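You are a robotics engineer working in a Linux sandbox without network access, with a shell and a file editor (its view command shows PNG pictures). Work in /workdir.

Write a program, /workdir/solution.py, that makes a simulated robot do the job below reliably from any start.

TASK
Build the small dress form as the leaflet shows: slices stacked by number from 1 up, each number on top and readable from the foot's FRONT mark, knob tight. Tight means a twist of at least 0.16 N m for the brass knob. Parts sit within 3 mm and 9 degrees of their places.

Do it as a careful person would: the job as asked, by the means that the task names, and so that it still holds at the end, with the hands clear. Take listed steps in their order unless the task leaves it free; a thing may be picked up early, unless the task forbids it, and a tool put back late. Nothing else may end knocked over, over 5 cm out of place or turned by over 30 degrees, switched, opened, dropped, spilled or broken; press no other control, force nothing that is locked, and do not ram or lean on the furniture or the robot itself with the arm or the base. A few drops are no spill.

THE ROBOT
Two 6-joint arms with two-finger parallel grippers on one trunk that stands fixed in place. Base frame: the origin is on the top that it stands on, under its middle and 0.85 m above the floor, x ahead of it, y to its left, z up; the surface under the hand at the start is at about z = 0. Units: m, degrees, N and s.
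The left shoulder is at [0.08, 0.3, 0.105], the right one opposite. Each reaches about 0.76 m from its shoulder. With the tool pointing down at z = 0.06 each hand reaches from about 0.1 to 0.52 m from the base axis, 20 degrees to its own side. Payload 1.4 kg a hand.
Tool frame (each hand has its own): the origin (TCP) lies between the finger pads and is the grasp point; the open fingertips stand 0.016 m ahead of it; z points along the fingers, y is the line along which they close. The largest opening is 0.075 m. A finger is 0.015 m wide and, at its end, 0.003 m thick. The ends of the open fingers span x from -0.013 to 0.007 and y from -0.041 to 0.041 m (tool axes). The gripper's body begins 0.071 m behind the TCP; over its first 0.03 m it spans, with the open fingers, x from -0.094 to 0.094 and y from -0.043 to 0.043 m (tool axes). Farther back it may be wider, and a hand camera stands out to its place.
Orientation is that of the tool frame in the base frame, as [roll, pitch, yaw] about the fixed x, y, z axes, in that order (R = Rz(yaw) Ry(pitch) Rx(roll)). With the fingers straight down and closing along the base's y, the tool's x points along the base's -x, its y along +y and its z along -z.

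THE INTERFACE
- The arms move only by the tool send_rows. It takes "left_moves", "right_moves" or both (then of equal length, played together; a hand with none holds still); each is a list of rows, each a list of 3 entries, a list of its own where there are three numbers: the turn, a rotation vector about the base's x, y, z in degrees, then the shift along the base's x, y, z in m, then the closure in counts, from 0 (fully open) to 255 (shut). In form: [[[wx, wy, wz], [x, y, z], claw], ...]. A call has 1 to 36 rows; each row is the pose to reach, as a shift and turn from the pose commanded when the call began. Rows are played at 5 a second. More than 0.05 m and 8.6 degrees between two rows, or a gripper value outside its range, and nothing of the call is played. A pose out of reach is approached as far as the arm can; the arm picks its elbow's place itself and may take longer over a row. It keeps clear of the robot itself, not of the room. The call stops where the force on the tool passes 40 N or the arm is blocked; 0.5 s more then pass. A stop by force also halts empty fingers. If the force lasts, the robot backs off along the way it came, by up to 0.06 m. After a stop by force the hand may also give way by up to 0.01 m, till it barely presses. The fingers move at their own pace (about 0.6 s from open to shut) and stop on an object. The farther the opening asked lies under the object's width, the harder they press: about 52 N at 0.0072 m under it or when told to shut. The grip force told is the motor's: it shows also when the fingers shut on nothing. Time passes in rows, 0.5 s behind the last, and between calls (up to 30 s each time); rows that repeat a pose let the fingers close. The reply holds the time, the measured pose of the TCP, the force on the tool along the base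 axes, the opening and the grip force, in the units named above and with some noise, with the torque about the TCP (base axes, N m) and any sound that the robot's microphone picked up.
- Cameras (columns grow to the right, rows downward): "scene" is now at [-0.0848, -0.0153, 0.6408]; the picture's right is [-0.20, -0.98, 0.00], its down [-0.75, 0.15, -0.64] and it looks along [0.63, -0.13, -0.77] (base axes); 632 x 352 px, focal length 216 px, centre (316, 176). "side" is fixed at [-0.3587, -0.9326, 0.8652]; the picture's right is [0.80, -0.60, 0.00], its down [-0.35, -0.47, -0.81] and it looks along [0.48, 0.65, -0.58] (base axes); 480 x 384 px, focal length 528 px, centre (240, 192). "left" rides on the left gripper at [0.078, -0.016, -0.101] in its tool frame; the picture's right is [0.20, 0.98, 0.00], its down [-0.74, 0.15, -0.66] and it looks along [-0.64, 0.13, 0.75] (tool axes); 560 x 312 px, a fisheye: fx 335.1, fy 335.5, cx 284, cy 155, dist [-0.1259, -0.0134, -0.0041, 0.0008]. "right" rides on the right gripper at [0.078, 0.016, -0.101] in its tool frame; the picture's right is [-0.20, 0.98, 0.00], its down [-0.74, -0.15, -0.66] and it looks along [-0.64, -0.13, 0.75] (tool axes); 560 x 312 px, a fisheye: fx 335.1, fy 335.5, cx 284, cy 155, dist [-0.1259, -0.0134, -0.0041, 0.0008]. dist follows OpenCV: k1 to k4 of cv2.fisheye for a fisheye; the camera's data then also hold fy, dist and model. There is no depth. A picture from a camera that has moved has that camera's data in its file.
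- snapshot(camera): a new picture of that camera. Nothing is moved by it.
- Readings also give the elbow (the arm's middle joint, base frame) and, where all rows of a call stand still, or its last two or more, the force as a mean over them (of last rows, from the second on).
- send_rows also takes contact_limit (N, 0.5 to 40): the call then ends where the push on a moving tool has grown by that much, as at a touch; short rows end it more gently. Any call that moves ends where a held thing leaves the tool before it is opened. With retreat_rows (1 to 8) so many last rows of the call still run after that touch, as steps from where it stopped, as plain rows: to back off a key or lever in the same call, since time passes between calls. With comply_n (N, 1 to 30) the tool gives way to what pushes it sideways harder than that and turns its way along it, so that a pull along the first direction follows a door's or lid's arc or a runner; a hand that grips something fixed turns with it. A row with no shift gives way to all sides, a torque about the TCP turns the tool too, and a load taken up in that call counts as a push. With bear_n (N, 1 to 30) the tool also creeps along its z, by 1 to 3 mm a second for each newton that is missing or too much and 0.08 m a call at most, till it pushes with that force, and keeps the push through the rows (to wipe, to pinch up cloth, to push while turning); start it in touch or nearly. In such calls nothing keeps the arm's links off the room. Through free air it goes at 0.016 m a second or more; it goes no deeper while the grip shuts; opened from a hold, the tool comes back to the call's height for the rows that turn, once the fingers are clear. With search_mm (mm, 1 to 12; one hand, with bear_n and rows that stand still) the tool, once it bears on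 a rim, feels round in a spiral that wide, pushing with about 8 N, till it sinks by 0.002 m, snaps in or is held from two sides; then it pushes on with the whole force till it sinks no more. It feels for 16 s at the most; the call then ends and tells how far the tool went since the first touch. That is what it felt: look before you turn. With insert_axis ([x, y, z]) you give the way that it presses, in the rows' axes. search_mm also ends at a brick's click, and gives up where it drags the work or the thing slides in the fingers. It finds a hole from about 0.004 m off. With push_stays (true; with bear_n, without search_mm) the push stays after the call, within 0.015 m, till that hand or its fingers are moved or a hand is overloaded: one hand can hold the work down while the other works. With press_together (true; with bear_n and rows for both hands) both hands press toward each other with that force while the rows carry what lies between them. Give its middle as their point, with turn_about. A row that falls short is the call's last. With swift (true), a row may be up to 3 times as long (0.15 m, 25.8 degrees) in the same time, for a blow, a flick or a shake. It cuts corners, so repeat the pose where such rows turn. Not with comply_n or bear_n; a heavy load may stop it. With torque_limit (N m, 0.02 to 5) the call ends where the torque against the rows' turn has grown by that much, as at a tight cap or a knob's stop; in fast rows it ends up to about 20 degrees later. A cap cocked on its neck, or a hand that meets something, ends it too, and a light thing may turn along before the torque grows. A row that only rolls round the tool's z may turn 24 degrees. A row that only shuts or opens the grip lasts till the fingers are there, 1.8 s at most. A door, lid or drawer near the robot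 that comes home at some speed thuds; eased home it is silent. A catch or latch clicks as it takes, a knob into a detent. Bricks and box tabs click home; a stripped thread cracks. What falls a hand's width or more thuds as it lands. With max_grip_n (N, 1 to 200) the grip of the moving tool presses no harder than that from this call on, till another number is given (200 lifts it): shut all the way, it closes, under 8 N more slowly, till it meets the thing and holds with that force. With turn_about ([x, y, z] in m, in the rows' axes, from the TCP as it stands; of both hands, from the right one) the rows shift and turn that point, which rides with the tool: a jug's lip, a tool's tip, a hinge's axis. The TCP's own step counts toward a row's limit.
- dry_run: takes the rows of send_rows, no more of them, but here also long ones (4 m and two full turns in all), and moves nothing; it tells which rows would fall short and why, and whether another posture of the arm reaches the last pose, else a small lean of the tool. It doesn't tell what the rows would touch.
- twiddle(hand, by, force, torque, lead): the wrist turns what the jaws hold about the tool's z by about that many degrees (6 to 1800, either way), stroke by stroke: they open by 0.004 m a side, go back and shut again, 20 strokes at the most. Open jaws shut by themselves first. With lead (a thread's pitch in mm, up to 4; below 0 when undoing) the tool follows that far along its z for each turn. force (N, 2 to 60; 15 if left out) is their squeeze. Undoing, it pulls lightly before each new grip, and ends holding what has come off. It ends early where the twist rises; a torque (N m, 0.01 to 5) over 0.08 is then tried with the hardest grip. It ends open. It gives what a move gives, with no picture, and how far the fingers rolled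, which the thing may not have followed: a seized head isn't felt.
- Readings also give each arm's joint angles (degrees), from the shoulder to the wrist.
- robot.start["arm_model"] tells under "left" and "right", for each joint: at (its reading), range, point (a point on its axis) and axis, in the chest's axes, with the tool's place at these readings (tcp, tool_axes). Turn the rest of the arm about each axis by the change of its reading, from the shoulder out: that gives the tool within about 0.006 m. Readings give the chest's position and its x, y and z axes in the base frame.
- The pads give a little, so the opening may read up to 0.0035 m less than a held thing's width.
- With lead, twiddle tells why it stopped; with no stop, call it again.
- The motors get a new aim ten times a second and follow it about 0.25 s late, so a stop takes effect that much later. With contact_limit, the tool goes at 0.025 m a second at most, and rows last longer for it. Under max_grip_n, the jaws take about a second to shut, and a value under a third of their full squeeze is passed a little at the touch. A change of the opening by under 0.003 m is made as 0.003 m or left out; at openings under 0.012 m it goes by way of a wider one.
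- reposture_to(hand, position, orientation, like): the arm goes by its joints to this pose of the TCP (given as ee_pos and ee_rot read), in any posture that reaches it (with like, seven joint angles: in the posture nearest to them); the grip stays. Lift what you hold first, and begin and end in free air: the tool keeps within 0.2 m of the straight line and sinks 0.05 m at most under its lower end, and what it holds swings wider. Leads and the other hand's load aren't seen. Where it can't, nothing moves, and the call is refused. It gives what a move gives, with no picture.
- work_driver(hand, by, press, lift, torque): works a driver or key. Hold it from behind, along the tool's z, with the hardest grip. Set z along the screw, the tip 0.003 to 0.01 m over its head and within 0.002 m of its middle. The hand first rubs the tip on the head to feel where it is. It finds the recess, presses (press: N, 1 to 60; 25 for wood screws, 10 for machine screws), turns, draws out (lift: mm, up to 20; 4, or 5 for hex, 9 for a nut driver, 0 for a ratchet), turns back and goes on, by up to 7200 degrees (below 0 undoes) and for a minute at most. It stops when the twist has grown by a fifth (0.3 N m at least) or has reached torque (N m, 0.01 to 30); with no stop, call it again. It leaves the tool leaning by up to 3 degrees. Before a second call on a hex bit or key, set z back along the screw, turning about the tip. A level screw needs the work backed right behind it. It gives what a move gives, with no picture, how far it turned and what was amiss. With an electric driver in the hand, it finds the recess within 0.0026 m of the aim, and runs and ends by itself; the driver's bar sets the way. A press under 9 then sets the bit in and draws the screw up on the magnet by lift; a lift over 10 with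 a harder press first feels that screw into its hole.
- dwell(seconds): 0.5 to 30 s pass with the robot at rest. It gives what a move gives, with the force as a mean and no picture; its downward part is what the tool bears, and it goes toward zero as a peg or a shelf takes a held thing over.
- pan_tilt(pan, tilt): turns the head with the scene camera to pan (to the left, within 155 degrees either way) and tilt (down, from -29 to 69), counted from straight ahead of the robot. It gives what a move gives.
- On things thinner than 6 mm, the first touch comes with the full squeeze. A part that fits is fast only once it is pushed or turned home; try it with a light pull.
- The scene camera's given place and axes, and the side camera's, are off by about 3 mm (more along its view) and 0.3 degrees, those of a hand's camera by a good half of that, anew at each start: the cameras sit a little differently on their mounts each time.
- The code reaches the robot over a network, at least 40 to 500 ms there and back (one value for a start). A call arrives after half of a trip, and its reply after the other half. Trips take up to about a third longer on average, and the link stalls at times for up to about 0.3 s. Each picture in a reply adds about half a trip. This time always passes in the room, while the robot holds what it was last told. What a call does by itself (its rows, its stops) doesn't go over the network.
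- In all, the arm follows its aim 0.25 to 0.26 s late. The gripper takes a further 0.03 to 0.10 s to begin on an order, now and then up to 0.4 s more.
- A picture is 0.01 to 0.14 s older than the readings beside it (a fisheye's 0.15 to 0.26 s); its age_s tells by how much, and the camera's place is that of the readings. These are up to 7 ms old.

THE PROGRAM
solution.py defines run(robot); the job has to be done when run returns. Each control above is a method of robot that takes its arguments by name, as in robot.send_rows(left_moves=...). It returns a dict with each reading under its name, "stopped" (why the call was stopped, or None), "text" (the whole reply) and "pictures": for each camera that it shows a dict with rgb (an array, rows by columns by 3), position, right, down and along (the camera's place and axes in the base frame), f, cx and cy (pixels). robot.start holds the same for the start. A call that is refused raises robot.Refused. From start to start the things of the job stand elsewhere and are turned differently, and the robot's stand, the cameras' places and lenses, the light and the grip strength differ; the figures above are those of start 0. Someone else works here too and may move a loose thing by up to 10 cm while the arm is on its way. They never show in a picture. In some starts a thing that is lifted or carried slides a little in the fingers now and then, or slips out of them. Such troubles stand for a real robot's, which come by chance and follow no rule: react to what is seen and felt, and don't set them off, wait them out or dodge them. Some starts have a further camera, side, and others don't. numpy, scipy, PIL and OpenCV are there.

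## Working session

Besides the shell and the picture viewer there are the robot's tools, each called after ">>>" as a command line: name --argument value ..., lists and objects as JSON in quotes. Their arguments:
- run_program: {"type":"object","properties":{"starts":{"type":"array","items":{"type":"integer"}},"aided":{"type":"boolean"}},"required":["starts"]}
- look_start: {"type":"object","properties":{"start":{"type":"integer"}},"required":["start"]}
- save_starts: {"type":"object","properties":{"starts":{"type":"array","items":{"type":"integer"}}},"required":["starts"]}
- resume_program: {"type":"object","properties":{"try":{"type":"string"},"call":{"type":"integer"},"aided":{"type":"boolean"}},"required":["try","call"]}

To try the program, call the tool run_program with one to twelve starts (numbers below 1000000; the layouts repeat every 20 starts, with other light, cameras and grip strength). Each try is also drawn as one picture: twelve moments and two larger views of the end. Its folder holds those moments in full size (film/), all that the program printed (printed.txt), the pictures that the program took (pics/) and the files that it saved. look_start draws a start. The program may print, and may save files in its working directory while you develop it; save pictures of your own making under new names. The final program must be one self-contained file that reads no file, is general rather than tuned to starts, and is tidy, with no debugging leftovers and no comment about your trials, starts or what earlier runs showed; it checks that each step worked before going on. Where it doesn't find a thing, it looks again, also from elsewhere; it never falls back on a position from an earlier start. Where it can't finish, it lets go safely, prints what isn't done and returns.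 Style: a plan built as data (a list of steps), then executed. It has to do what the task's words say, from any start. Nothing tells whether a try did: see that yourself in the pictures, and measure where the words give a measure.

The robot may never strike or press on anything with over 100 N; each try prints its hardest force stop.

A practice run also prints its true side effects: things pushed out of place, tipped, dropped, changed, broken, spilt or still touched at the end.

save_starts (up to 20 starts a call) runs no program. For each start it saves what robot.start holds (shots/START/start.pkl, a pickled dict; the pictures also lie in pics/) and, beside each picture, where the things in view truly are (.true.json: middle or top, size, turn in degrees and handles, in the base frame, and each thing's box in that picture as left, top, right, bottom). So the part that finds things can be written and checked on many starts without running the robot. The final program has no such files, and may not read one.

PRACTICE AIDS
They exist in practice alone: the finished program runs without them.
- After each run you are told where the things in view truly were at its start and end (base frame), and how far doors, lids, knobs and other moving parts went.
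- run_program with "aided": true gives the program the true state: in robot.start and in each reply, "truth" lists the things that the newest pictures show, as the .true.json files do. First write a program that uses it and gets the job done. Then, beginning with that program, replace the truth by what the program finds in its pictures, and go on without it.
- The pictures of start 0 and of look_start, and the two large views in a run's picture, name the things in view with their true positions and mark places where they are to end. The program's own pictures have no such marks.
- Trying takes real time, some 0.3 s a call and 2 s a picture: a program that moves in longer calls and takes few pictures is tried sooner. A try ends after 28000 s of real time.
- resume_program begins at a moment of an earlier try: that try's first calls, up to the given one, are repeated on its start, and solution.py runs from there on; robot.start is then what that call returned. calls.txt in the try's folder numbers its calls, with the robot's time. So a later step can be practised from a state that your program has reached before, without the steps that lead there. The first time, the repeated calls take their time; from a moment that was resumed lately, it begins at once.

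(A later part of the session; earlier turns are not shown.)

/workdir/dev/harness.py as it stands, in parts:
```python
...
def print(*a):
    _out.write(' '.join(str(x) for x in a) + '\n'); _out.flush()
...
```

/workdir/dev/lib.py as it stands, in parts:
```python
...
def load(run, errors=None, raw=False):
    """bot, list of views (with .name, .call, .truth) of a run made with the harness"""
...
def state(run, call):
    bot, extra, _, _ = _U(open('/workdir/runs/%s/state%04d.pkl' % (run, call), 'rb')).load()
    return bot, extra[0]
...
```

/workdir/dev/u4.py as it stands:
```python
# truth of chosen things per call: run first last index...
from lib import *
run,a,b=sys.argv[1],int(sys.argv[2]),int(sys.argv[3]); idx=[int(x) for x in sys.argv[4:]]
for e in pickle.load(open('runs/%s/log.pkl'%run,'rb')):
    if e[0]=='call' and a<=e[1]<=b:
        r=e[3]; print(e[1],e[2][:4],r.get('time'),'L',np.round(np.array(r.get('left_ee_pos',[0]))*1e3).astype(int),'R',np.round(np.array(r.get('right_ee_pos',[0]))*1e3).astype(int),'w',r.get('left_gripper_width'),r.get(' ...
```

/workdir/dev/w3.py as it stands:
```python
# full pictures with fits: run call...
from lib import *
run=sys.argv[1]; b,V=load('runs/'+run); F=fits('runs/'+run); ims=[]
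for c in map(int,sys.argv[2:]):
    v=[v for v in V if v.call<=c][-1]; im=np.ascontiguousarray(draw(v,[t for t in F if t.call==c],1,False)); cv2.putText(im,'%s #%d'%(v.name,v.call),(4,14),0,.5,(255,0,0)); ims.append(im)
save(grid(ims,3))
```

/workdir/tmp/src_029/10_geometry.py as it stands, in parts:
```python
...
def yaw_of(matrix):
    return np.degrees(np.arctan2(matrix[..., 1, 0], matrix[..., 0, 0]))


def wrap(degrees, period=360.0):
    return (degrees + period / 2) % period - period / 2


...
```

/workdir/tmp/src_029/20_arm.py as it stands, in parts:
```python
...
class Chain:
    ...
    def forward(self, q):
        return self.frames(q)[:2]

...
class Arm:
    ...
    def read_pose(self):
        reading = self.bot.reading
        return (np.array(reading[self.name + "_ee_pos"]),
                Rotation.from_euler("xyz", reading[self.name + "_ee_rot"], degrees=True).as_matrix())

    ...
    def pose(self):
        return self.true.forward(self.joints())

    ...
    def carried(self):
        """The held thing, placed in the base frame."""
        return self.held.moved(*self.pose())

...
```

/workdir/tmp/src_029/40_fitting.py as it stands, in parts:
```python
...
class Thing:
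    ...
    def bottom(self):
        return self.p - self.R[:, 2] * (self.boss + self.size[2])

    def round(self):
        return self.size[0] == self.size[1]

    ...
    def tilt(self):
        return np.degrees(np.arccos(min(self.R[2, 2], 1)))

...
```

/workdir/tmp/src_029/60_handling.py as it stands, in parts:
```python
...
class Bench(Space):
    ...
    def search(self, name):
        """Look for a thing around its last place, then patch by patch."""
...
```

View /workdir/tmp/m0.png

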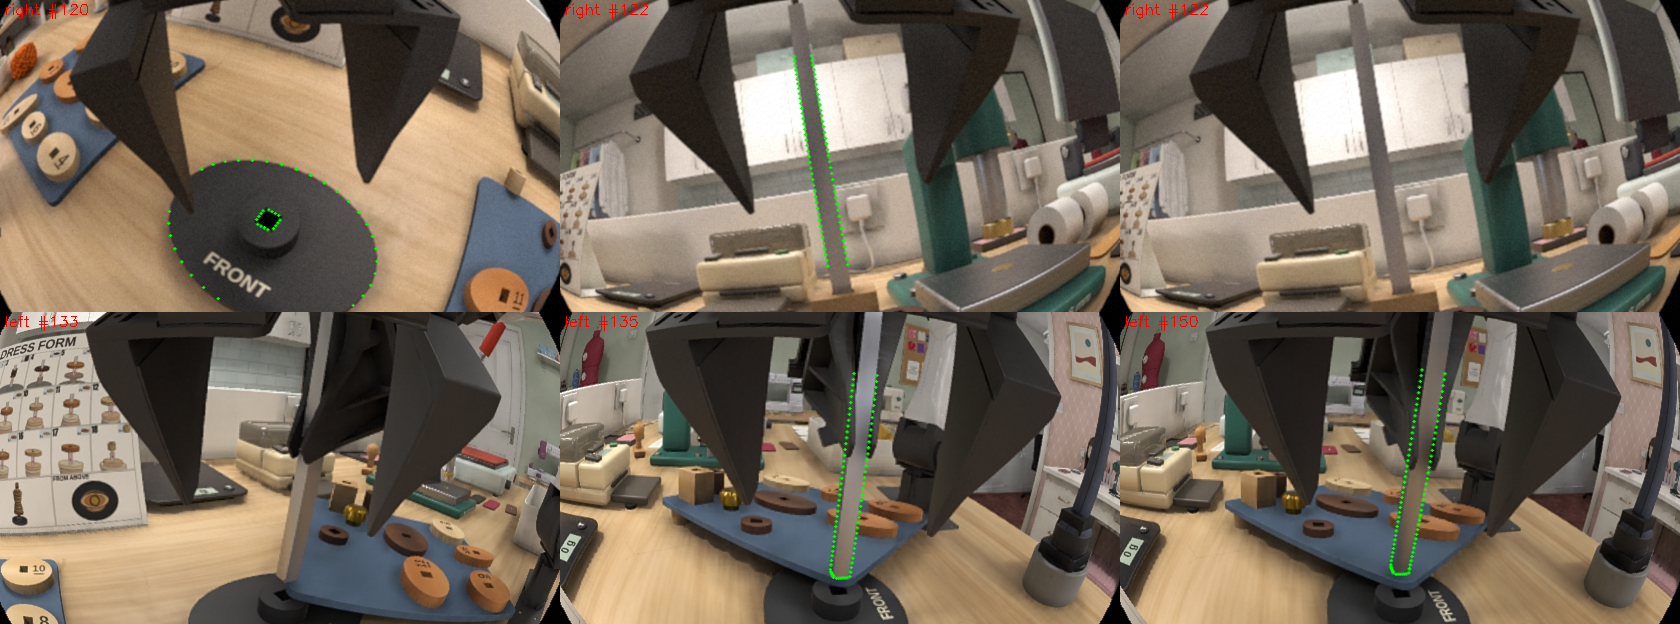

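```bash
cd /workdir; cat > dev/z7.py <<'E'
from lib import *
import re
for run in sorted(glob.glob('runs/02[5789]_*')):
    if not os.path.exists(run+'/out.txt'): continue
    m=re.search(r'#(\d+) grip spine',open(run+'/out.txt').read())
    if not m: continue
    c=int(m.group(1)); L=pickle.load(open(run+'/log.pkl','rb')); R={e[1]:e[3] for e in L if e[0]=='call'}
    if 'truth' not in R[c]: continue
    s=[e[3] for e in L if e[0]=='fit' and e[2]=='sight'][0]; T=lambda k,i:R[k]['truth'][i]
    z=lambda k:R[k]['right_ee_pos'][2]*1e3
    print(run[5:],'est yaw err %5.1f'%wrap(yaw_of(s['R'])-T(c-1,1)['yaw'],90),'twist',T(c,1)['yaw']-T(c-1,1)['yaw'],T(c+1,1)['yaw']-T(c-1,1)['yaw'],T(c+2,1)['yaw']-T(c-1,1)['yaw'],'tilt',T(c,1)['tilt'],T(c+1,1)['tilt'],T(c+2,1)['tilt'],'rise %.0f %.0f'%(z(c+1)-z(c),z(c+2)-z(c)),'Fz',R[c+1]['right_force'][2],R[c+2]['right_force'][2],'hem',((np.array(T(c+1,3)['centre'])-T(c-1,3)['centre'])*1e3).round(),((np.array(T(c+3,3)['centre'])-T(c-1,3)['centre'])*1e3).round(),'end',((np.array(T(c+2,1)['centre'])-T(c-1,1)['centre'])*1e3).round())
E
python dev/z7.py
```

```text
025_start120 est yaw err  -1.6 twist -1.0 -1.0 -1.0 tilt 0 0 1 rise 28 77 Fz -3.3 -2.4 hem [0. 0. 0.] [0. 0. 0.] end [ 2. -1. 76.]
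025_start121 est yaw err  -1.2 twist -1.0 -1.0 -1.0 tilt 0 0 1 rise 29 79 Fz -3.2 -2.1 hem [0. 0. 0.] [0. 0. 0.] end [ 1. -2. 78.]
025_start122 est yaw err  -1.5 twist -1.0 -1.0 0.0 tilt 0 0 1 rise 30 77 Fz -3.7 -3.2 hem [0. 0. 0.] [0. 0. 0.] end [ 2.  1. 76.]
025_start125 est yaw err  -3.0 twist -2.0 -2.0 -2.0 tilt 0 0 1 rise 30 79 Fz -1.6 -2.8 hem [0. 0. 0.] [0. 0. 0.] end [ 2. -2. 79.]
025_start126 est yaw err  -0.8 twist 0.0 0.0 0.0 tilt 0 0 1 rise 30 79 Fz -3.4 -2.7 hem [0. 0. 0.] [0. 0. 0.] end [ 1. -2. 79.]
025_start127 est yaw err   1.9 twist 2.0 2.0 2.0 tilt 0 1 1 rise 32 80 Fz -2.7 -3.1 hem [ 0. -1.  0.] [ 0. -1.  0.] end [ 1. -1. 62.]
025_start131 est yaw err  -2.5 twist -1.0 -1.0 -1.0 tilt 1 1 1 rise 30 77 Fz -3.6 -3.5 hem [0. 0. 0.] [0. 0. 0.] end [-1. -3. 77.]
025_start134 est yaw err  -1.7 twist -2.0 -2.0 -2.0 tilt 0 0 1 rise 29 78 Fz -2.3 -3.2 hem [0. 0. 0.] [0. 0. 0.] end [ 0. -1. 77.]
025_start135 est yaw err  -0.9 twist 0.0 0.0 0.0 tilt 0 0 1 rise 28 75 Fz -4.0 -3.5 hem [0. 0. 0.] [0. 0. 0.] end [ 1. -2. 75.]
025_start136 est yaw err  -0.5 twist 0.0 0.0 0.0 tilt 1 0 1 rise 29 78 Fz -2.5 -2.9 hem [0. 0. 0.] [0. 0. 0.] end [ 1. -2. 78.]
025_start137 est yaw err   0.7 twist 1.0 1.0 1.0 tilt 1 1 1 rise 29 79 Fz -3.9 -2.1 hem [0. 0. 0.] [0. 0. 0.] end [ 3. -3. 80.]
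025_start138 est yaw err  -1.5 twist -2.0 -2.0 -2.0 tilt 0 0 2 rise 29 80 Fz -2.3 -2.9 hem [0. 0. 0.] [0. 0. 0.] end [ 2. -1. 78.]
027_start121 est yaw err  -0.2 twist 0.0 0.0 0.0 tilt 1 1 1 rise 30 80 Fz -4.0 -3.7 hem [0. 0. 0.] [0. 0. 0.] end [ 2. -2. 79.]
027_start122 est yaw err  -0.2 twist 0.0 0.0 0.0 tilt 0 0 1 rise 29 76 Fz -3.2 -2.8 hem [0. 0. 0.] [0. 0. 0.] end [ 2. -2. 75.]
027_start126 est yaw err  -0.5 twist 0.0 0.0 0.0 tilt 0 0 1 rise 29 78 Fz -3.4 -2.7 hem [0. 0. 0.] [0. 0. 0.] end [ 2. -2. 78.]
027_start127 est yaw err   1.3 twist 0.0 0.0 0.0 tilt 0 0 1 rise 30 78 Fz -2.9 -2.6 hem [0. 0. 0.] [0. 0. 0.] end [ 3. -2. 77.]
027_start131 est yaw err  -0.1 twist 0.0 0.0 0.0 tilt 1 1 1 rise 30 78 Fz -3.1 -3.4 hem [0. 0. 0.] [0. 0. 0.] end [ 0. -2. 77.]
027_start135 est yaw err  -1.0 twist -1.0 -1.0 -1.0 tilt 1 0 1 rise 31 80 Fz -3.5 -3.0 hem [0. 0. 0.] [0. 0. 0.] end [ 3. -3. 80.]
027_start136 est yaw err  -0.0 twist 0.0 0.0 0.0 tilt 1 0 1 rise 31 79 Fz -3.9 -3.3 hem [0. 0. 0.] [0. 0. 0.] end [ 1. -2. 79.]
027_start137 est yaw err   0.1 twist 1.0 1.0 1.0 tilt 1 1 2 rise 29 80 Fz -3.4 -2.4 hem [0. 0. 0.] [0. 0. 0.] end [ 2. -4. 81.]
027_start138 est yaw err  -1.2 twist -1.0 -1.0 -1.0 tilt 0 1 2 rise 32 82 Fz -3.1 -3.3 hem [0. 0. 0.] [0. 0. 0.] end [ 2. -2. 82.]
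027_start143 est yaw err  -0.6 twist 0.0 0.0 0.0 tilt 0 0 1 rise 31 78 Fz -2.6 -3.3 hem [0. 0. 0.] [0. 0. 0.] end [ 1. -2. 77.]
027_start144 est yaw err  -0.5 twist 0.0 0.0 0.0 tilt 0 0 1 rise 29 78 Fz -3.0 -3.3 hem [0. 0. 0.] [0. 0. 0.] end [ 2. -2. 77.]
027_start149 est yaw err  -0.2 twist 0.0 0.0 0.0 tilt 0 0 2 rise 32 81 Fz -2.4 -2.9 hem [0. 0. 0.] [0. 0. 0.] end [ 3. -2. 81.]
028_start127 est yaw err   0.7 twist 0.0 0.0 0.0 tilt 0 0 1 rise 29 78 Fz -3.1 -1.9 hem [0. 0. 0.] [0. 0. 0.] end [ 3. -3. 77.]
028_start131 est yaw err  -4.7 twist -3.0 -3.0 -3.0 tilt 1 1 1 rise 30 79 Fz -3.1 -3.9 hem [0. 0. 0.] [0. 0. 0.] end [ 0. -2. 78.]
028_start136 est yaw err   0.1 twist 0.0 0.0 0.0 tilt 1 0 1 rise 29 79 Fz -3.0 -1.7 hem [0. 0. 0.] [0. 0. 0.] end [ 2. -2. 78.]
028_start138 est yaw err  -1.4 twist -1.0 -1.0 -1.0 tilt 0 0 2 rise 31 83 Fz -2.8 -2.3 hem [0. 0. 0.] [0. 0. 0.] end [ 2. -2. 81.]
028_start144 est yaw err  -0.0 twist 0.0 0.0 0.0 tilt 1 0 1 rise 29 79 Fz -3.3 -1.6 hem [0. 0. 0.] [0. 0. 0.] end [ 2. -2. 78.]
028_start147 est yaw err   1.5 twist 1.0 1.0 1.0 tilt 1 1 1 rise 30 78 Fz -3.6 -3.1 hem [0. 0. 0.] [0. 0. 0.] end [ 1. -2. 77.]
028_start151 est yaw err  -0.8 twist 0.0 0.0 0.0 tilt 0 0 1 rise 30 75 Fz -2.8 -3.1 hem [0. 0. 0.] [0. 0. 0.] end [ 0. -1. 74.]
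028_start167 est yaw err  -2.7 twist -2.0 -2.0 -2.0 tilt 0 0 1 rise 30 81 Fz -2.8 -2.5 hem [0. 0. 0.] [0. 0. 0.] end [ 3. -3. 80.]
028_start171 est yaw err  -0.3 twist 0.0 0.0 0.0 tilt 0 0 1 rise 32 79 Fz -2.9 -3.7 hem [0. 0. 0.] [0. 0. 0.] end [ 0. -1. 78.]
028_start187 est yaw err   0.4 twist 0.0 0.0 0.0 tilt 0 0 1 rise 30 78 Fz -3.9 -2.6 hem [0. 0. 0.] [0. 0. 0.] end [ 3. -1. 78.]
029_start200 est yaw err  -1.0 twist -1.0 -1.0 -1.0 tilt 0 0 1 rise 30 78 Fz -3.2 -3.6 hem [0. 0. 0.] [0. 0. 0.] end [ 1. -2. 78.]
029_start202 est yaw err   0.9 twist 1.0 1.0 1.0 tilt 1 0 1 rise 30 80 Fz -4.2 -2.0 hem [0. 0. 0.] [0. 0. 0.] end [ 1. -2. 79.]
029_start203 est yaw err  -0.7 twist 0.0 0.0 0.0 tilt 0 0 1 rise 30 77 Fz -2.7 -2.4 hem [0. 0. 0.] [0. 0. 0.] end [ 1. -2. 76.]
029_start204 est yaw err  -0.5 twist 0.0 0.0 0.0 tilt 1 1 1 rise 29 80 Fz -3.6 -2.6 hem [0. 0. 0.] [0. 0. 0.] end [ 4. -2. 79.]
029_start205 est yaw err   0.8 twist 1.0 1.0 1.0 tilt 0 0 1 rise 30 80 Fz -3.9 -2.4 hem [0. 0. 0.] [0. 0. 0.] end [ 3. -1. 79.]
029_start207 est yaw err   0.3 twist 0.0 0.0 0.0 tilt 0 0 1 rise 30 80 Fz -3.7 -3.4 hem [0. 0. 0.] [0. 0. 0.] end [ 3. -3. 80.]
029_start209 est yaw err  -0.9 twist -2.0 -1.0 -1.0 tilt 0 0 1 rise 30 78 Fz -2.7 -2.4 hem [0. 0. 0.] [0. 0. 0.] end [ 2. -2. 77.]
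029_start211 est yaw err  -0.7 twist 0.0 0.0 0.0 tilt 1 1 1 rise 31 78 Fz -3.2 -3.5 hem [0. 0. 0.] [0. 0. 0.] end [-1. -1. 78.]
029_start212 est yaw err  -0.7 twist 0.0 0.0 0.0 tilt 0 0 0 rise 30 75 Fz -3.0 -3.4 hem [0. 0. 0.] [0. 0. 0.] end [ 1. -1. 74.]
029_start216 est yaw err   6.9 twist 6.0 4.0 5.0 tilt 0 1 2 rise 13 58 Fz -8.3 -10.4 hem [-11.  -8.   6.] [-13. 108.  17.] end [-4. -4. 56.]
029_start218 est yaw err  -1.8 twist -2.0 -2.0 -2.0 tilt 0 1 2 rise 31 81 Fz -3.1 -2.9 hem [0. 0. 0.] [0. 0. 0.] end [ 1. -2. 80.]
029_start219 est yaw err   0.1 twist 0.0 1.0 1.0 tilt 0 1 1 rise 36 78 Fz -2.8 -3.1 hem [0. 0. 0.] [0. 0. 0.] end [-3.  1. 43.]
```

```bash
cd /workdir; sed -n '/plant/,/find_all/p' runs/029_start219/out.txt | grep -v "trim\|lower\|checkpoint\|lying" | cut -c1-150; python dev/u4.py 029_start219 124 140 1 | cut -c1-130 | grep send; echo; grep -v "trim\|lower\|checkpoint\|lying" runs/029_start207/out.txt | cut -c1-170 | sed -n 7,75p
```

```text
STEP 2 ('plant',) 223.9 #116 cpu 26
#120 relook foot 1.00 [277.36 -27.89  35.34] -92.8 by [ 0.34  0.22 -0.66]
#122 sight 0.96 [4.8  1.57 0.  ]
#124 grip spine 0.0113 [-136.47   -0.52  -63.74]
#132 watch ['1.00 0.77', '0.85 0.80'] end [ 3.1  -7.04 -7.47] turn [-0.48  0.14 -0.02]
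#137 watch ['1.00 0.80', '0.79 0.76'] end [-1.45  0.05 -2.58] turn [0.14 0.04 0.01]
#140    dip [ 18.81 -12.97  26.64]
#141    slid [ 22.95 -14.41  17.37]
#142 insert [-1.5 -1.5  0. ] [ 18.13 -17.2   10.71]
#148 watch ['0.95 0.79', '0.79 0.83'] end [ 0.34  2.29 -4.51] turn [ 1.11 -0.38  0.04]
#153 watch ['0.85 0.77', '0.76 0.77'] end [-2.27 -0.43 -1.81] turn [-0.29 -0.07 -0.01]
#156    dip [ 12.72 -13.34  20.36]
#157    slid [ 19.59 -13.63  20.05]
#158 insert [-3. -3. -1.] [ 11.81 -22.     6.48]
#166 watch ['0.89 0.78', '0.77 0.80'] end [ 2.26  0.86 -6.47] turn [0.36 0.03 0.01]
#173 watch ['0.84 0.85', '0.89 0.88'] end [ -0.88   0.19 -11.86] turn [-0.12  0.12  0.  ]
#180 watch ['0.95 0.90', '0.98 0.88'] end [-0.14 -0.17 -0.47] turn [0.06 0.1  0.  ]
#184    dip [-0.38 -0.46 -1.47]
#185    slid [ 0.3  -0.95 -2.54]
#186 insert [ 0.  0. -1.] [ 1.98 -0.98 -9.38]
#187    depth 26.4
#190 planted 0.90 [ 0.2   4.   -0.86]
STEP 3 ('find_all',) 533.6 #194 cpu 42
124 send 261.5 L [268 300 175] R [ 378 -435  134] w 0.0751 0.0113 [([390, -426, 142], -90.0, 0)] 
125 send 263.9 L [268 300 175] R [ 381 -433  170] w 0.0751 0.0113 [([387, -426, 142], -89.0, 1)] 
126 send 266.1 L [268 300 174] R [ 381 -433  213] w 0.0751 0.0113 [([387, -426, 185], -89.0, 1)] 
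127 send 270.9 L [267 300 174] R [265 -30 207] w 0.0751 0.0113 [([279, -36, 180], -2.0, 1)] 
128 send 276.7 L [267 300 174] R [268 -26 198] w 0.0751 0.0113 [([283, -30, 170], -2.0, 4)] 
129 send 281.7 L [206  25 163] R [267 -26 198] w 0.0751 0.0113 [([282, -30, 170], -2.0, 4)] 
131 send 288.6 L [326  36 155] R [267 -26 198] w 0.0751 0.0113 [([282, -30, 170], -2.0, 4)] 
133 send 295.5 L [326  36 155] R [265 -21 198] w 0.0751 0.0113 [([280, -26, 170], -2.0, 4)] 
134 send 300.4 L [220  34 163] R [265 -21 198] w 0.0751 0.0113 [([280, -26, 170], -2.0, 4)] 
136 send 305.5 L [328  34 157] R [264 -21 198] w 0.0751 0.0113 [([280, -26, 170], -2.0, 4)] 
138 send 312.0 L [268 299 176] R [264 -21 198] w 0.0751 0.0113 [([280, -26, 170], -2.0, 4)] 
139 send 317.9 L [268 299 175] R [250   1 198] w 0.0751 0.0113 [([266, -7, 168], -1.0, 11)] 
140 send 321.5 L [268 299 175] R [252   3 197] w 0.0751 0.0113 [([269, -5, 168], -1.0, 12)] 

STEP 2 ('plant',) 234.6 #116 cpu 29
#120 relook foot 0.28 [270.58 -23.04  36.87] -88.5 by [-1.49 -0.05  0.87]
#133 found {'foot': 0.69}
#135 sight 0.97 [ 7.22 -1.    0.  ]
#138 grip spine 0.0113 [-135.84   -0.65  -66.68]
plant: the foot has gone from its place
TROUBLE #148 ('plant',)
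STEP 23 ('recover',) 348.6 #149 cpu 35
STEP 2 ('plant',) 359.9 #153 cpu 35
#167 found {'foot': 0.63}
   !! note 168 right hand out of reach, approached as far as the arm can : row 17 (row 17: the arm would meet the other arm; short by 0.015 m and 5.0 degrees)
plant: the right arm was stopped
TROUBLE #168 ('plant',)
STEP 23 ('recover',) 398.4 #169 cpu 37
STEP 2 ('plant',) 406.2 #172 cpu 37
#178 watch ['0.97 0.48', '0.98 0.40'] end [ 1.62 -1.34  5.73] turn [ 0.41 -0.14  0.01]
#183 watch ['1.00 0.50', '0.92 0.42'] end [-1.56 -1.67 -4.81] turn [ 0.25 -0.11  0.  ]
#188 watch ['0.97 0.45', '0.94 0.40'] end [1.99 1.98 6.38] turn [0.92 0.46 0.05]
#191    dip [ 8.38 -6.34  2.02]
#192    slid [14.56  4.64 -3.81]
#193 insert [-1.5 -1.5  0. ] [13.07  3.92 -8.85]
#194    depth 13.1
#200 watch ['1.00 0.48', '0.96 0.40'] end [-3.14 -2.68 -5.23] turn [-0.15  0.83  0.03]
#205 watch ['0.95 0.48', '0.90 0.43'] end [3.59 3.22 0.13] turn [1.14 0.61 0.06]
#208    dip [ 5.76 -8.8   0.26]
#209    slid [14.11  1.88 -3.66]
#210 insert [-3. -3. -1.] [11.67  2.59 -8.82]
#211    depth 18.9
#217 watch ['1.00 0.44', '0.96 0.39'] end [ 6.04  9.23 11.41] turn [ 1.04 -0.16  0.02]
#222 watch ['0.92 0.44', '0.96 0.39'] end [-3.27  1.02 -3.44] turn [1.16 0.97 0.06]
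#225    dip [ 8.77 -5.9   0.75]
#226    slid [15.62  7.34 -5.1 ]
#227 insert [ 0.  0. -1.] [ 14.21   5.15 -10.4 ]
#228    depth 11.7
#234 watch ['1.00 0.47', '0.90 0.38'] end [ 2.04 -2.04 -1.07] turn [-0.7  -0.11 -0.02]
#237    dip [ 9.5  -9.12  1.93]
#238    slid [17.65  3.   -2.23]
#239 insert [ 1. -3.  0.] [15.05  3.78 -8.09]
#240    depth 13.1
#246 watch ['0.97 0.46', '0.90 0.46'] end [4.18 2.4  9.8 ] turn [ 0.92 -0.37  0.01]
#251 watch ['0.91 0.49', '0.88 0.41'] end [ 4.15  8.23 11.42] turn [ 1.54 -0.06  0.04]
#256 watch ['0.97 0.59', '0.96 0.43'] end [ 4.01  2.41 12.45] turn [-0.79 -0.53 -0.04]
#259    dip [19.69 -9.65 21.48]
#260    slid [23.21 -9.6  21.54]
#261 insert [-3.  1.  0.] [ 25.52 -11.6   22.45]
#267 watch ['0.95 0.50', '0.86 0.47'] end [-2.46 -5.65 -3.4 ] turn [-1.48  1.25  0.01]
#272 watch ['0.94 0.61', '0.90 0.42'] end [0.39 0.86 5.48] turn [ 0.67 -0.01  0.02]
#277 watch ['0.92 0.60', '0.86 0.43'] end [ -6.8  -10.14 -15.18] turn [-0.72  0.61  0.01]
#280    dip [14.01 -5.94  7.69]
#281    slid [23.69  0.8   7.77]
#282 insert [2. 2. 0.] [25.92 -2.15  7.26]
plant: the spine did not go into the socket
TROUBLE #283 ('plant',)
STEP 23 ('recover',) 866.6 #284 cpu 64
STEP 2 ('plant',) 870.2 #287 cpu 64
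#293 watch ['1.00 0.56', '0.88 0.39'] end [ 5.75 11.58  9.21] turn [ 2.7  -0.89  0.03]
#298 watch ['0.94 0.51', '0.84 0.39'] end [-5.3  -7.09 -2.73] turn [-0.31  1.04  0.03]
#303 watch ['0.97 0.54', '0.92 0.41'] end [5.11 9.26 9.51] turn [ 1.79 -0.49  0.01]
#306    dip [ 18.79 -11.53  20.58]
#307    slid [ 23.83 -11.29  20.55]
#308 insert [-1.5 -1.5  0. ] [ 27.19 -13.84  21.24]
#314 watch ['0.97 0.48', '0.92 0.43'] end [1.73 0.88 7.05] turn [-1.11  1.26  0.02]
#319 watch ['0.97 0.41', '0.90 0.43'] end [ 0.35 -7.47 -1.06] turn [-0.27 -0.03 -0.01]
#324 watch ['0.92 0.53', '0.92 0.43'] end [-6.4  -9.49 -6.18] turn [-0.9   1.04  0.02]
#327    dip [  6.55 -10.31   3.77]
#328    slid [  8.51 -13.18   1.61]
#329 insert [-3. -3. -1.] [ 11.27 -15.92   2.12]
#335 watch ['0.97 0.57', '0.86 0.42'] end [ 6.56 10.63  2.81] turn [ 2.28 -0.84  0.04]
#340 watch ['0.94 0.55', '0.92 0.45'] end [0.34 1.8  2.55] turn [ 1.58 -0.15  0.04]
```

```bash
cd /workdir; python dev/u4.py 029_start207 116 194 0 1 | grep send | cut -c1-170 | awk 'NR<6 || NR>9' | head -48; python dev/w3.py 029_start207 120 146 148 176 178 183 132 166 188
```

```text
117 send 253.3 L [224 341 174] R [ 271 -300  175] w 0.075 0.075 [([222, 15, 18], -84.0, 0), ([390, -427, 142], -90.0, 0)] 
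118 send 254.8 L [224 341 174] R [ 271 -300  175] w 0.075 0.075 [([222, 15, 18], -84.0, 0), ([390, -427, 142], -90.0, 0)] 
119 send 258.9 L [224 341 174] R [253 -22 116] w 0.075 0.075 [([222, 15, 18], -84.0, 0), ([390, -427, 142], -90.0, 0)] 
121 send 260.8 L [224 341 174] R [253 -22 116] w 0.075 0.075 [([222, 15, 18], -84.0, 0), ([390, -427, 142], -90.0, 0)] 
122 send 265.8 L [224 341 174] R [312  27 144] w 0.075 0.075 [([222, 15, 18], -84.0, 0), ([390, -427, 142], -90.0, 0)] 
132 send 283.8 L [224 341 174] R [318 -67 149] w 0.075 0.075 [([222, 15, 18], -84.0, 0), ([390, -427, 142], -90.0, 0)] 
134 send 292.5 L [224 341 174] R [ 302 -437  128] w 0.075 0.075 [([222, 15, 18], -84.0, 0), ([390, -427, 142], -90.0, 0)] 
136 send 299.5 L [224 341 174] R [ 380 -435  127] w 0.075 0.075 [([222, 15, 18], -84.0, 0), ([390, -427, 142], -90.0, 0)] 
137 send 304.2 L [223 341 174] R [ 382 -435  127] w 0.075 0.075 [([222, 15, 18], -84.0, 0), ([390, -427, 142], -90.0, 0)] 
138 send 306.5 L [223 341 173] R [ 382 -434  127] w 0.075 0.0113 [([222, 15, 18], -84.0, 0), ([390, -428, 142], -90.0, 0)] 
139 send 308.9 L [223 341 173] R [ 384 -434  157] w 0.075 0.0113 [([222, 15, 18], -84.0, 0), ([390, -428, 171], -90.0, 0)] 
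140 send 311.1 L [223 341 173] R [ 387 -435  207] w 0.075 0.0113 [([222, 15, 18], -84.0, 0), ([393, -430, 222], -90.0, 1)] 
141 send 316.6 L [223 341 173] R [218  23 201] w 0.075 0.0113 [([222, 15, 18], -84.0, 0), ([227, 10, 218], 4.0, 2)] 
142 send 322.3 L [223 341 173] R [216  23 171] w 0.075 0.0113 [([222, 15, 18], -84.0, 0), ([225, 10, 187], 4.0, 1)] 
143 send 327.0 L [223 341 173] R [217  22 172] w 0.075 0.0113 [([222, 15, 18], -84.0, 0), ([225, 10, 187], 4.0, 1)] 
144 send 331.7 L [223 341 173] R [215  22 169] w 0.075 0.0113 [([222, 15, 18], -84.0, 0), ([223, 11, 185], 4.0, 1)] 
145 send 339.9 L [107 111 154] R [215  23 170] w 0.075 0.0113 [([222, 15, 18], -84.0, 0), ([223, 11, 186], 4.0, 1)] 
147 send 348.6 L [228 121 149] R [215  23 170] w 0.075 0.0113 [([222, 15, 18], -84.0, 0), ([223, 11, 186], 4.0, 1)] 
150 send 352.1 L [229 121 149] R [215  23 170] w 0.075 0.0113 [([222, 15, 18], -84.0, 0), ([223, 11, 186], 4.0, 1)] 
151 send 354.0 L [229 121 149] R [216  23 200] w 0.075 0.0113 [([222, 15, 18], -84.0, 0), ([223, 11, 216], 4.0, 1)] 
152 send 359.9 L [224 342 173] R [216  22 200] w 0.075 0.0113 [([222, 15, 18], -84.0, 0), ([223, 11, 216], 4.0, 1)] 
154 send 367.1 L [223 342 173] R [ 272 -301  176] w 0.075 0.0113 [([222, 15, 18], -84.0, 0), ([295, -300, 193], -90.0, 52)] 
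155 send 368.6 L [223 342 173] R [ 272 -301  176] w 0.075 0.0113 [([222, 15, 18], -84.0, 0), ([295, -300, 193], -90.0, 52)] 
156 send 375.4 L [205 -46 141] R [ 271 -301  176] w 0.075 0.0113 [([222, 15, 18], -84.0, 0), ([295, -300, 192], -90.0, 52)] 
158 send 380.4 L [257 134 109] R [ 271 -301  176] w 0.075 0.0113 [([222, 15, 18], -84.0, 0), ([294, -300, 192], -90.0, 52)] 
160 send 383.1 L [146  71  93] R [ 271 -301  176] w 0.075 0.0113 [([222, 15, 18], -84.0, 0), ([294, -300, 192], -90.0, 52)] 
162 send 386.7 L [119  23 106] R [ 271 -301  176] w 0.075 0.0113 [([222, 15, 18], -84.0, 0), ([294, -300, 192], -90.0, 52)] 
164 send 390.3 L [128  29 142] R [ 271 -301  176] w 0.075 0.0113 [([222, 15, 18], -84.0, 0), ([294, -300, 192], -90.0, 52)] 
166 send 392.9 L [105 -37 143] R [ 271 -301  175] w 0.075 0.0113 [([222, 15, 18], -84.0, 0), ([294, -300, 192], -90.0, 52)] 
168 send 398.4 L [105 -38 144] R [286 -45 188] w 0.075 0.0113 [([222, 15, 18], -84.0, 0), ([294, -52, 209], -5.0, 7)] 
170 send 400.4 L [105 -38 144] R [285 -44 188] w 0.075 0.0113 [([222, 15, 18], -84.0, 0), ([293, -52, 209], -4.0, 7)] 
171 send 406.2 L [227 335 174] R [285 -44 187] w 0.075 0.0113 [([222, 15, 18], -84.0, 0), ([293, -52, 208], -4.0, 7)] 
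173 send 408.3 L [227 335 174] R [268 -11 203] w 0.075 0.0113 [([222, 15, 18], -84.0, 0), ([274, -22, 223], 7.0, 3)] 
174 send 414.2 L [226 335 174] R [269  -9 170] w 0.075 0.0113 [([222, 15, 18], -84.0, 0), ([275, -20, 189], 7.0, 3)] 
175 send 420.3 L [163  66 157] R [269  -9 170] w 0.075 0.0113 [([222, 15, 18], -84.0, 0), ([275, -20, 189], 7.0, 3)] 
177 send 426.1 L [284  75 154] R [270  -9 170] w 0.075 0.0113 [([222, 15, 18], -84.0, 0), ([275, -20, 190], 7.0, 3)] 
179 send 432.8 L [284  76 153] R [266  -7 164] w 0.075 0.0113 [([222, 15, 18], -84.0, 0), ([272, -18, 183], 7.0, 2)] 
180 send 440.0 L [161  67 158] R [266  -7 164] w 0.075 0.0113 [([222, 15, 18], -84.0, 0), ([272, -18, 184], 7.0, 2)] 
182 send 445.9 L [282  77 153] R [266  -7 164] w 0.075 0.0113 [([222, 15, 18], -84.0, 0), ([272, -18, 184], 7.0, 2)] 
184 send 452.8 L [282  76 153] R [269  -4 170] w 0.075 0.0113 [([222, 15, 18], -84.0, 0), ([275, -16, 189], 7.0, 3)] 
185 send 458.1 L [161  68 156] R [269  -4 170] w 0.075 0.0113 [([222, 15, 18], -84.0, 0), ([275, -16, 189], 7.0, 3)] 
187 send 464.6 L [283  76 154] R [269  -4 170] w 0.075 0.0113 [([222, 15, 18], -84.0, 0), ([275, -15, 189], 7.0, 3)] 
189 send 472.3 L [222 333 174] R [269  -4 170] w 0.075 0.0113 [([222, 15, 18], -84.0, 0), ([275, -15, 190], 7.0, 3)] 
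190 send 478.3 L [222 333 173] R [257   6 155] w 0.075 0.0113 [([222, 15, 18], -84.0, 0), ([258, -2, 172], 8.0, 12)] 
191 send 482.0 L [222 333 173] R [255   6 148] w 0.075 0.0113 [([222, 15, 18], -84.0, 0), ([256, -3, 165], 8.0, 11)] 
192 send 486.9 L [221 333 173] R [245  12 143] w 0.075 0.0113 [([222, 15, 18], -84.0, 0), ([248, 2, 159], 8.0, 10)] 
193 send 493.0 L [221 334 173] R [260  -4 137] w 0.075 0.0113 [([222, 15, 18], -84.0, 0), ([267, -14, 156], 8.0, 1)] 
194 send 498.5 L [221 334 173] R [266  -2 133] w 0.075 0.0113 [([222, 15, 18], -84.0, 0), ([273, -13, 152], 7.0, 4)] 
```

View /workdir/tmp/m0.png

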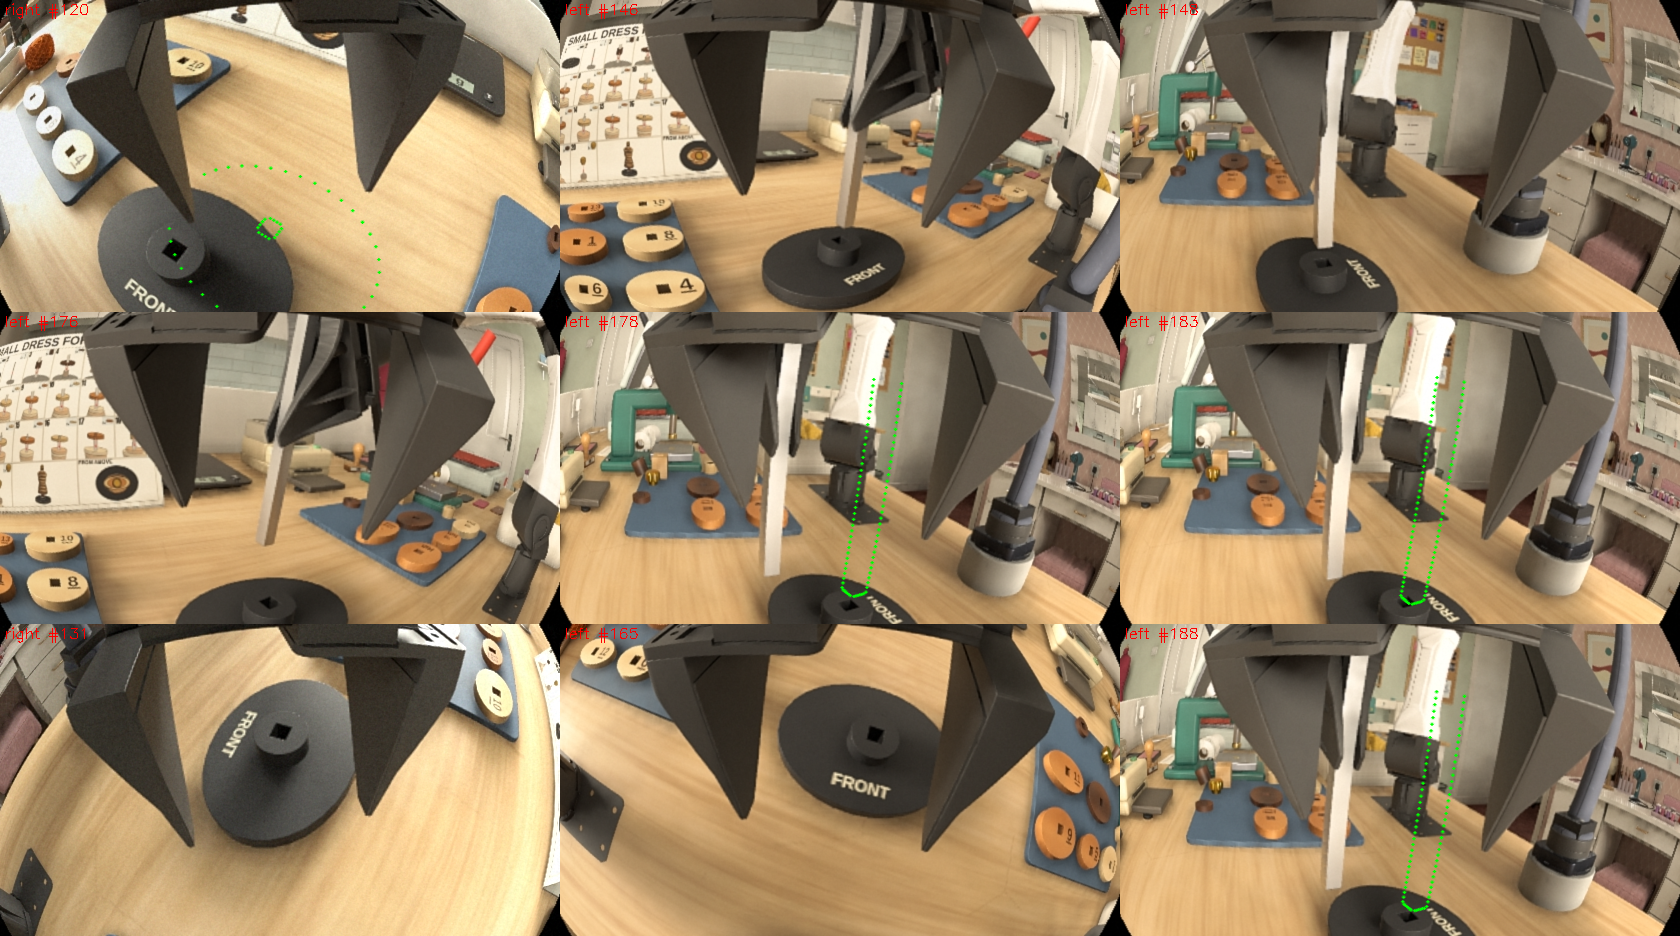

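```bash
cd /workdir; ls runs/029_start207/state* | tr '\n' ' ' | sed 's/runs.029_start207.//g'; cat > dev/z8.py <<'E'
from lib import *
for c in (149,153,169,172,284):
    b,B=state('029_start207',c); f=B.things.get('foot'); a=b.right
    print(c,'foot',None if f is None else (f.p*1e3,yaw_of(f.R).round(),f.tilt().round()),'lost',B.lost,'\n   aim',a.true.forward(a.aim)[0]*1e3,'pose',a.pose()[0]*1e3,'cmd',a.model.forward(a.command)[0]*1e3,'read',a.read_pose()[0]*1e3,'end',a.carried().bottom()*1e3,'way',a.way_out and a.way_out[0]*1e3)
E
python dev/z8.py; grep -n "^16[89]\|^17[0-4]" runs/029_start207/calls.txt | cut -c1-250
```

```text
state0058.pkl state0116.pkl state0149.pkl state0153.pkl state0169.pkl state0172.pkl state0284.pkl state0287.pkl state0390.pkl state0393.pkl state0512.pkl state0519.pkl state0524.pkl state0531.pkl state0536.pkl state0543.pkl state0548.pkl state0555.pkl state0560.pkl state0601.pkl state0606.pkl state0608.pkl 149 foot None lost {'foot': array([0.22, 0.01, 0.03])} 
   aim [222.25   9.33 151.25] pose [222.4   10.   151.65] cmd [214.53  25.25 176.75] read [214.8  22.6 169.7] end [222.41  14.48  49.91] way [222.25   9.33 181.25]
153 foot None lost {'foot': array([0.22, 0.01, 0.03])} 
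   aim [222.25   9.33 181.25] pose [221.95  10.   181.98] cmd [215.23  23.2  214.27] read [215.5  22.4 200.3] end [222.24  14.67  80.25] way None
169 foot (array([272.29, -23.37,  35.95]), np.float64(-85.0), np.float64(0.0)) lost {'foot': array([0.22, 0.01, 0.03])} 
   aim [288.16 -54.54 175.68] pose [288.16 -54.54 175.68] cmd [285.5 -44.7 188.1] read [285.5 -44.7 188.1] end [279.39 -59.04  74.32] way None
172 foot (array([272.29, -23.37,  35.95]), np.float64(-85.0), np.float64(0.0)) lost {'foot': array([0.22, 0.01, 0.03])} 
   aim [288.16 -54.54 175.68] pose [287.59 -53.85 175.03] cmd [285.5 -44.7 188.1] read [285.  -44.1 187.4] end [278.95 -58.18  73.65] way None
284 foot (array([272.29, -23.37,  35.95]), np.float64(-85.0), np.float64(0.0)) lost {'foot': array([0.22, 0.01, 0.03])} 
   aim [255.13 -23.41 126.94] pose [256.39 -13.85 129.18] cmd [252.16  -7.99 151.87] read [251.3  -2.9 144.6] end [273.17  -8.54  53.73] way [250.4  -34.91 142.33]
168:168 398.4 s send_rows
169:169 398.8 s snapshot
170:170 400.4 s send_rows
171:171 406.2 s send_rows
172:172 406.5 s snapshot
173:173 408.3 s send_rows
174:174 414.2 s send_rows
```

```bash
cd /workdir; grep -h "survey left" runs/02[5-9]*/out.txt | sed 's/.*shift \[\(.*\)\] foot.*/\1/' | awk '{printf "%.1f ", sqrt($1*$1+$2*$2)}'; echo; python dev/u4.py 029_start207 1 116 0 | grep send | awk '{k=$(NF-4) $(NF-3); if(k!=l) print; l=k}' | cut -c1-150; sed -n '/#39[0-9]/,/#554/p' runs/029_start203/out.txt | grep -v "trim\|lower\|checkpoint\|lying" | cut -c1-170 | head -32;  python dev/u4.py 029_start203 416 426 5 | cut -c1-170
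```

```text
2.6 5.0 1.2 2.1 7.6 1.1 1.1 4.5 0.3 3.0 3.3 0.8 5.7 1.5 8.0 1.1 1.2 1.0 2.8 3.9 3.0 7.9 2.1 4.4 1.4 1.4 2.6 1.8 1.5 1.0 1.2 2.0 0.5 1.0 4.6 1.1 7.2 1.4 2.8 63.3 5.0 1.1 1.3 2.4 1.5 3.2 
1 send 3.2 L [274 301 170] R [ 401 -292  122] w 0.075 0.075 [([272, -24, 18], -88.0, 0)] 
35 send 65.3 L [270 302 169] R [246   2  82] w 0.075 0.075 [([222, 15, 18], -84.0, 0)] 
#394 put slice 2 [ 0.12  0.58 -1.33]
#396 carry slice 2 left merit 8.0 heading -104 lean -0 roll 0 to yaw -89
#399 relook slice 2 0.80 [150.05  25.24  33.15] -104.4 by [-0.03 -2.31 -1.86]
#403 at slice 2 [-0.13 -0.4  -0.07]
#404 grip slice 2 0.0546 [ 0.39 -2.01  5.91]
#411 put slice 2 [ 0.08  1.35 -1.79]
#416 relook slice 2 0.98 [150.12  32.91  33.85] -89.7 by [ 0.09  4.6  -1.15]
#419 at slice 2 [0.74 0.28 0.87]
#420 grip slice 2 0.0546 [-1.35  2.5   6.76]
   !! stop 422 stopped in row 6 (right hand): the held thing left the tool; the commanded pose is now the measured one
   !! note 422 heard : thud
   !! note 422 stopped in row 6 (right hand) : the held thing left the tool; the commanded pose is now the measured one
stack slice 2: the right arm was stopped
TROUBLE #422 ('stack', 'slice 2')
STEP 23 ('recover',) 1235.2 #423 cpu 77
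STEP 7 ('stack', 'slice 2') 1245.1 #427 cpu 77
#429 seated? slice 2 0.49 [-2.52 -2.12  1.17]
#443 found {'column': 0.52}
#457 found {'slice 4': 0.85, 'slice 8': 0.84, 'knob': 0.6}
#471 found {'slice 11': 1.0, 'slice 9': 0.91}
#485 found {'slice 8': 0.79, 'slice 10': 0.57}
#499 found {'slice 11': 0.78, 'slice 1': 0.55}
#513 found {'slice 6': 0.69, 'slice 7': 0.68, 'neck': 0.55}
#526 found {'slice 7': 0.95, 'slice 13': 0.76, 'slice 3': 0.75, 'knob': 0.6}
#540 found {'neck': 0.87, 'slice 5': 0.77}
#554 found {'neck': 0.81, 'cap': 0.63}
416 snap None L [0] R [0] w None None [([152, 31, 29], -90.0, 0)] 
417 send 1217.4 L [281 298 170] R [138  20 117] w 0.0736 0.0736 [([152, 31, 29], -90.0, 0)] 
418 send 1221.8 L [281 298 170] R [143  30 101] w 0.0736 0.0736 [([152, 31, 29], -90.0, 0)] 
419 send 1228.3 L [281 298 171] R [142  32  49] w 0.0736 0.0736 [([152, 31, 29], -90.0, 0)] 
420 send 1230.2 L [282 298 171] R [141  32  50] w 0.0736 0.0546 [([151, 31, 29], -90.0, 0)] 
421 send 1232.4 L [282 298 171] R [143  32 101] w 0.0736 0.0546 [([152, 32, 80], -90.0, 1)] 
422 send 1235.2 L [282 298 171] R [182  54 217] w 0.0736 0.0 [([118, 13, 20], 145.0, 30)] thud
423 snap None L [0] R [0] w None None [([116, 11, 19], 143.0, 27)] 
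424 send 1237.1 L [282 298 171] R [182  54 217] w 0.0736 0.0 [([116, 11, 19], 143.0, 27)] 
425 send 1238.7 L [282 298 171] R [182  54 217] w 0.0736 0.016 [([116, 11, 19], 143.0, 27)] 
426 send 1245.1 L [282 298 171] R [ 272 -301  173] w 0.0736 0.016 [([116, 11, 19], 143.0, 27)] 
```

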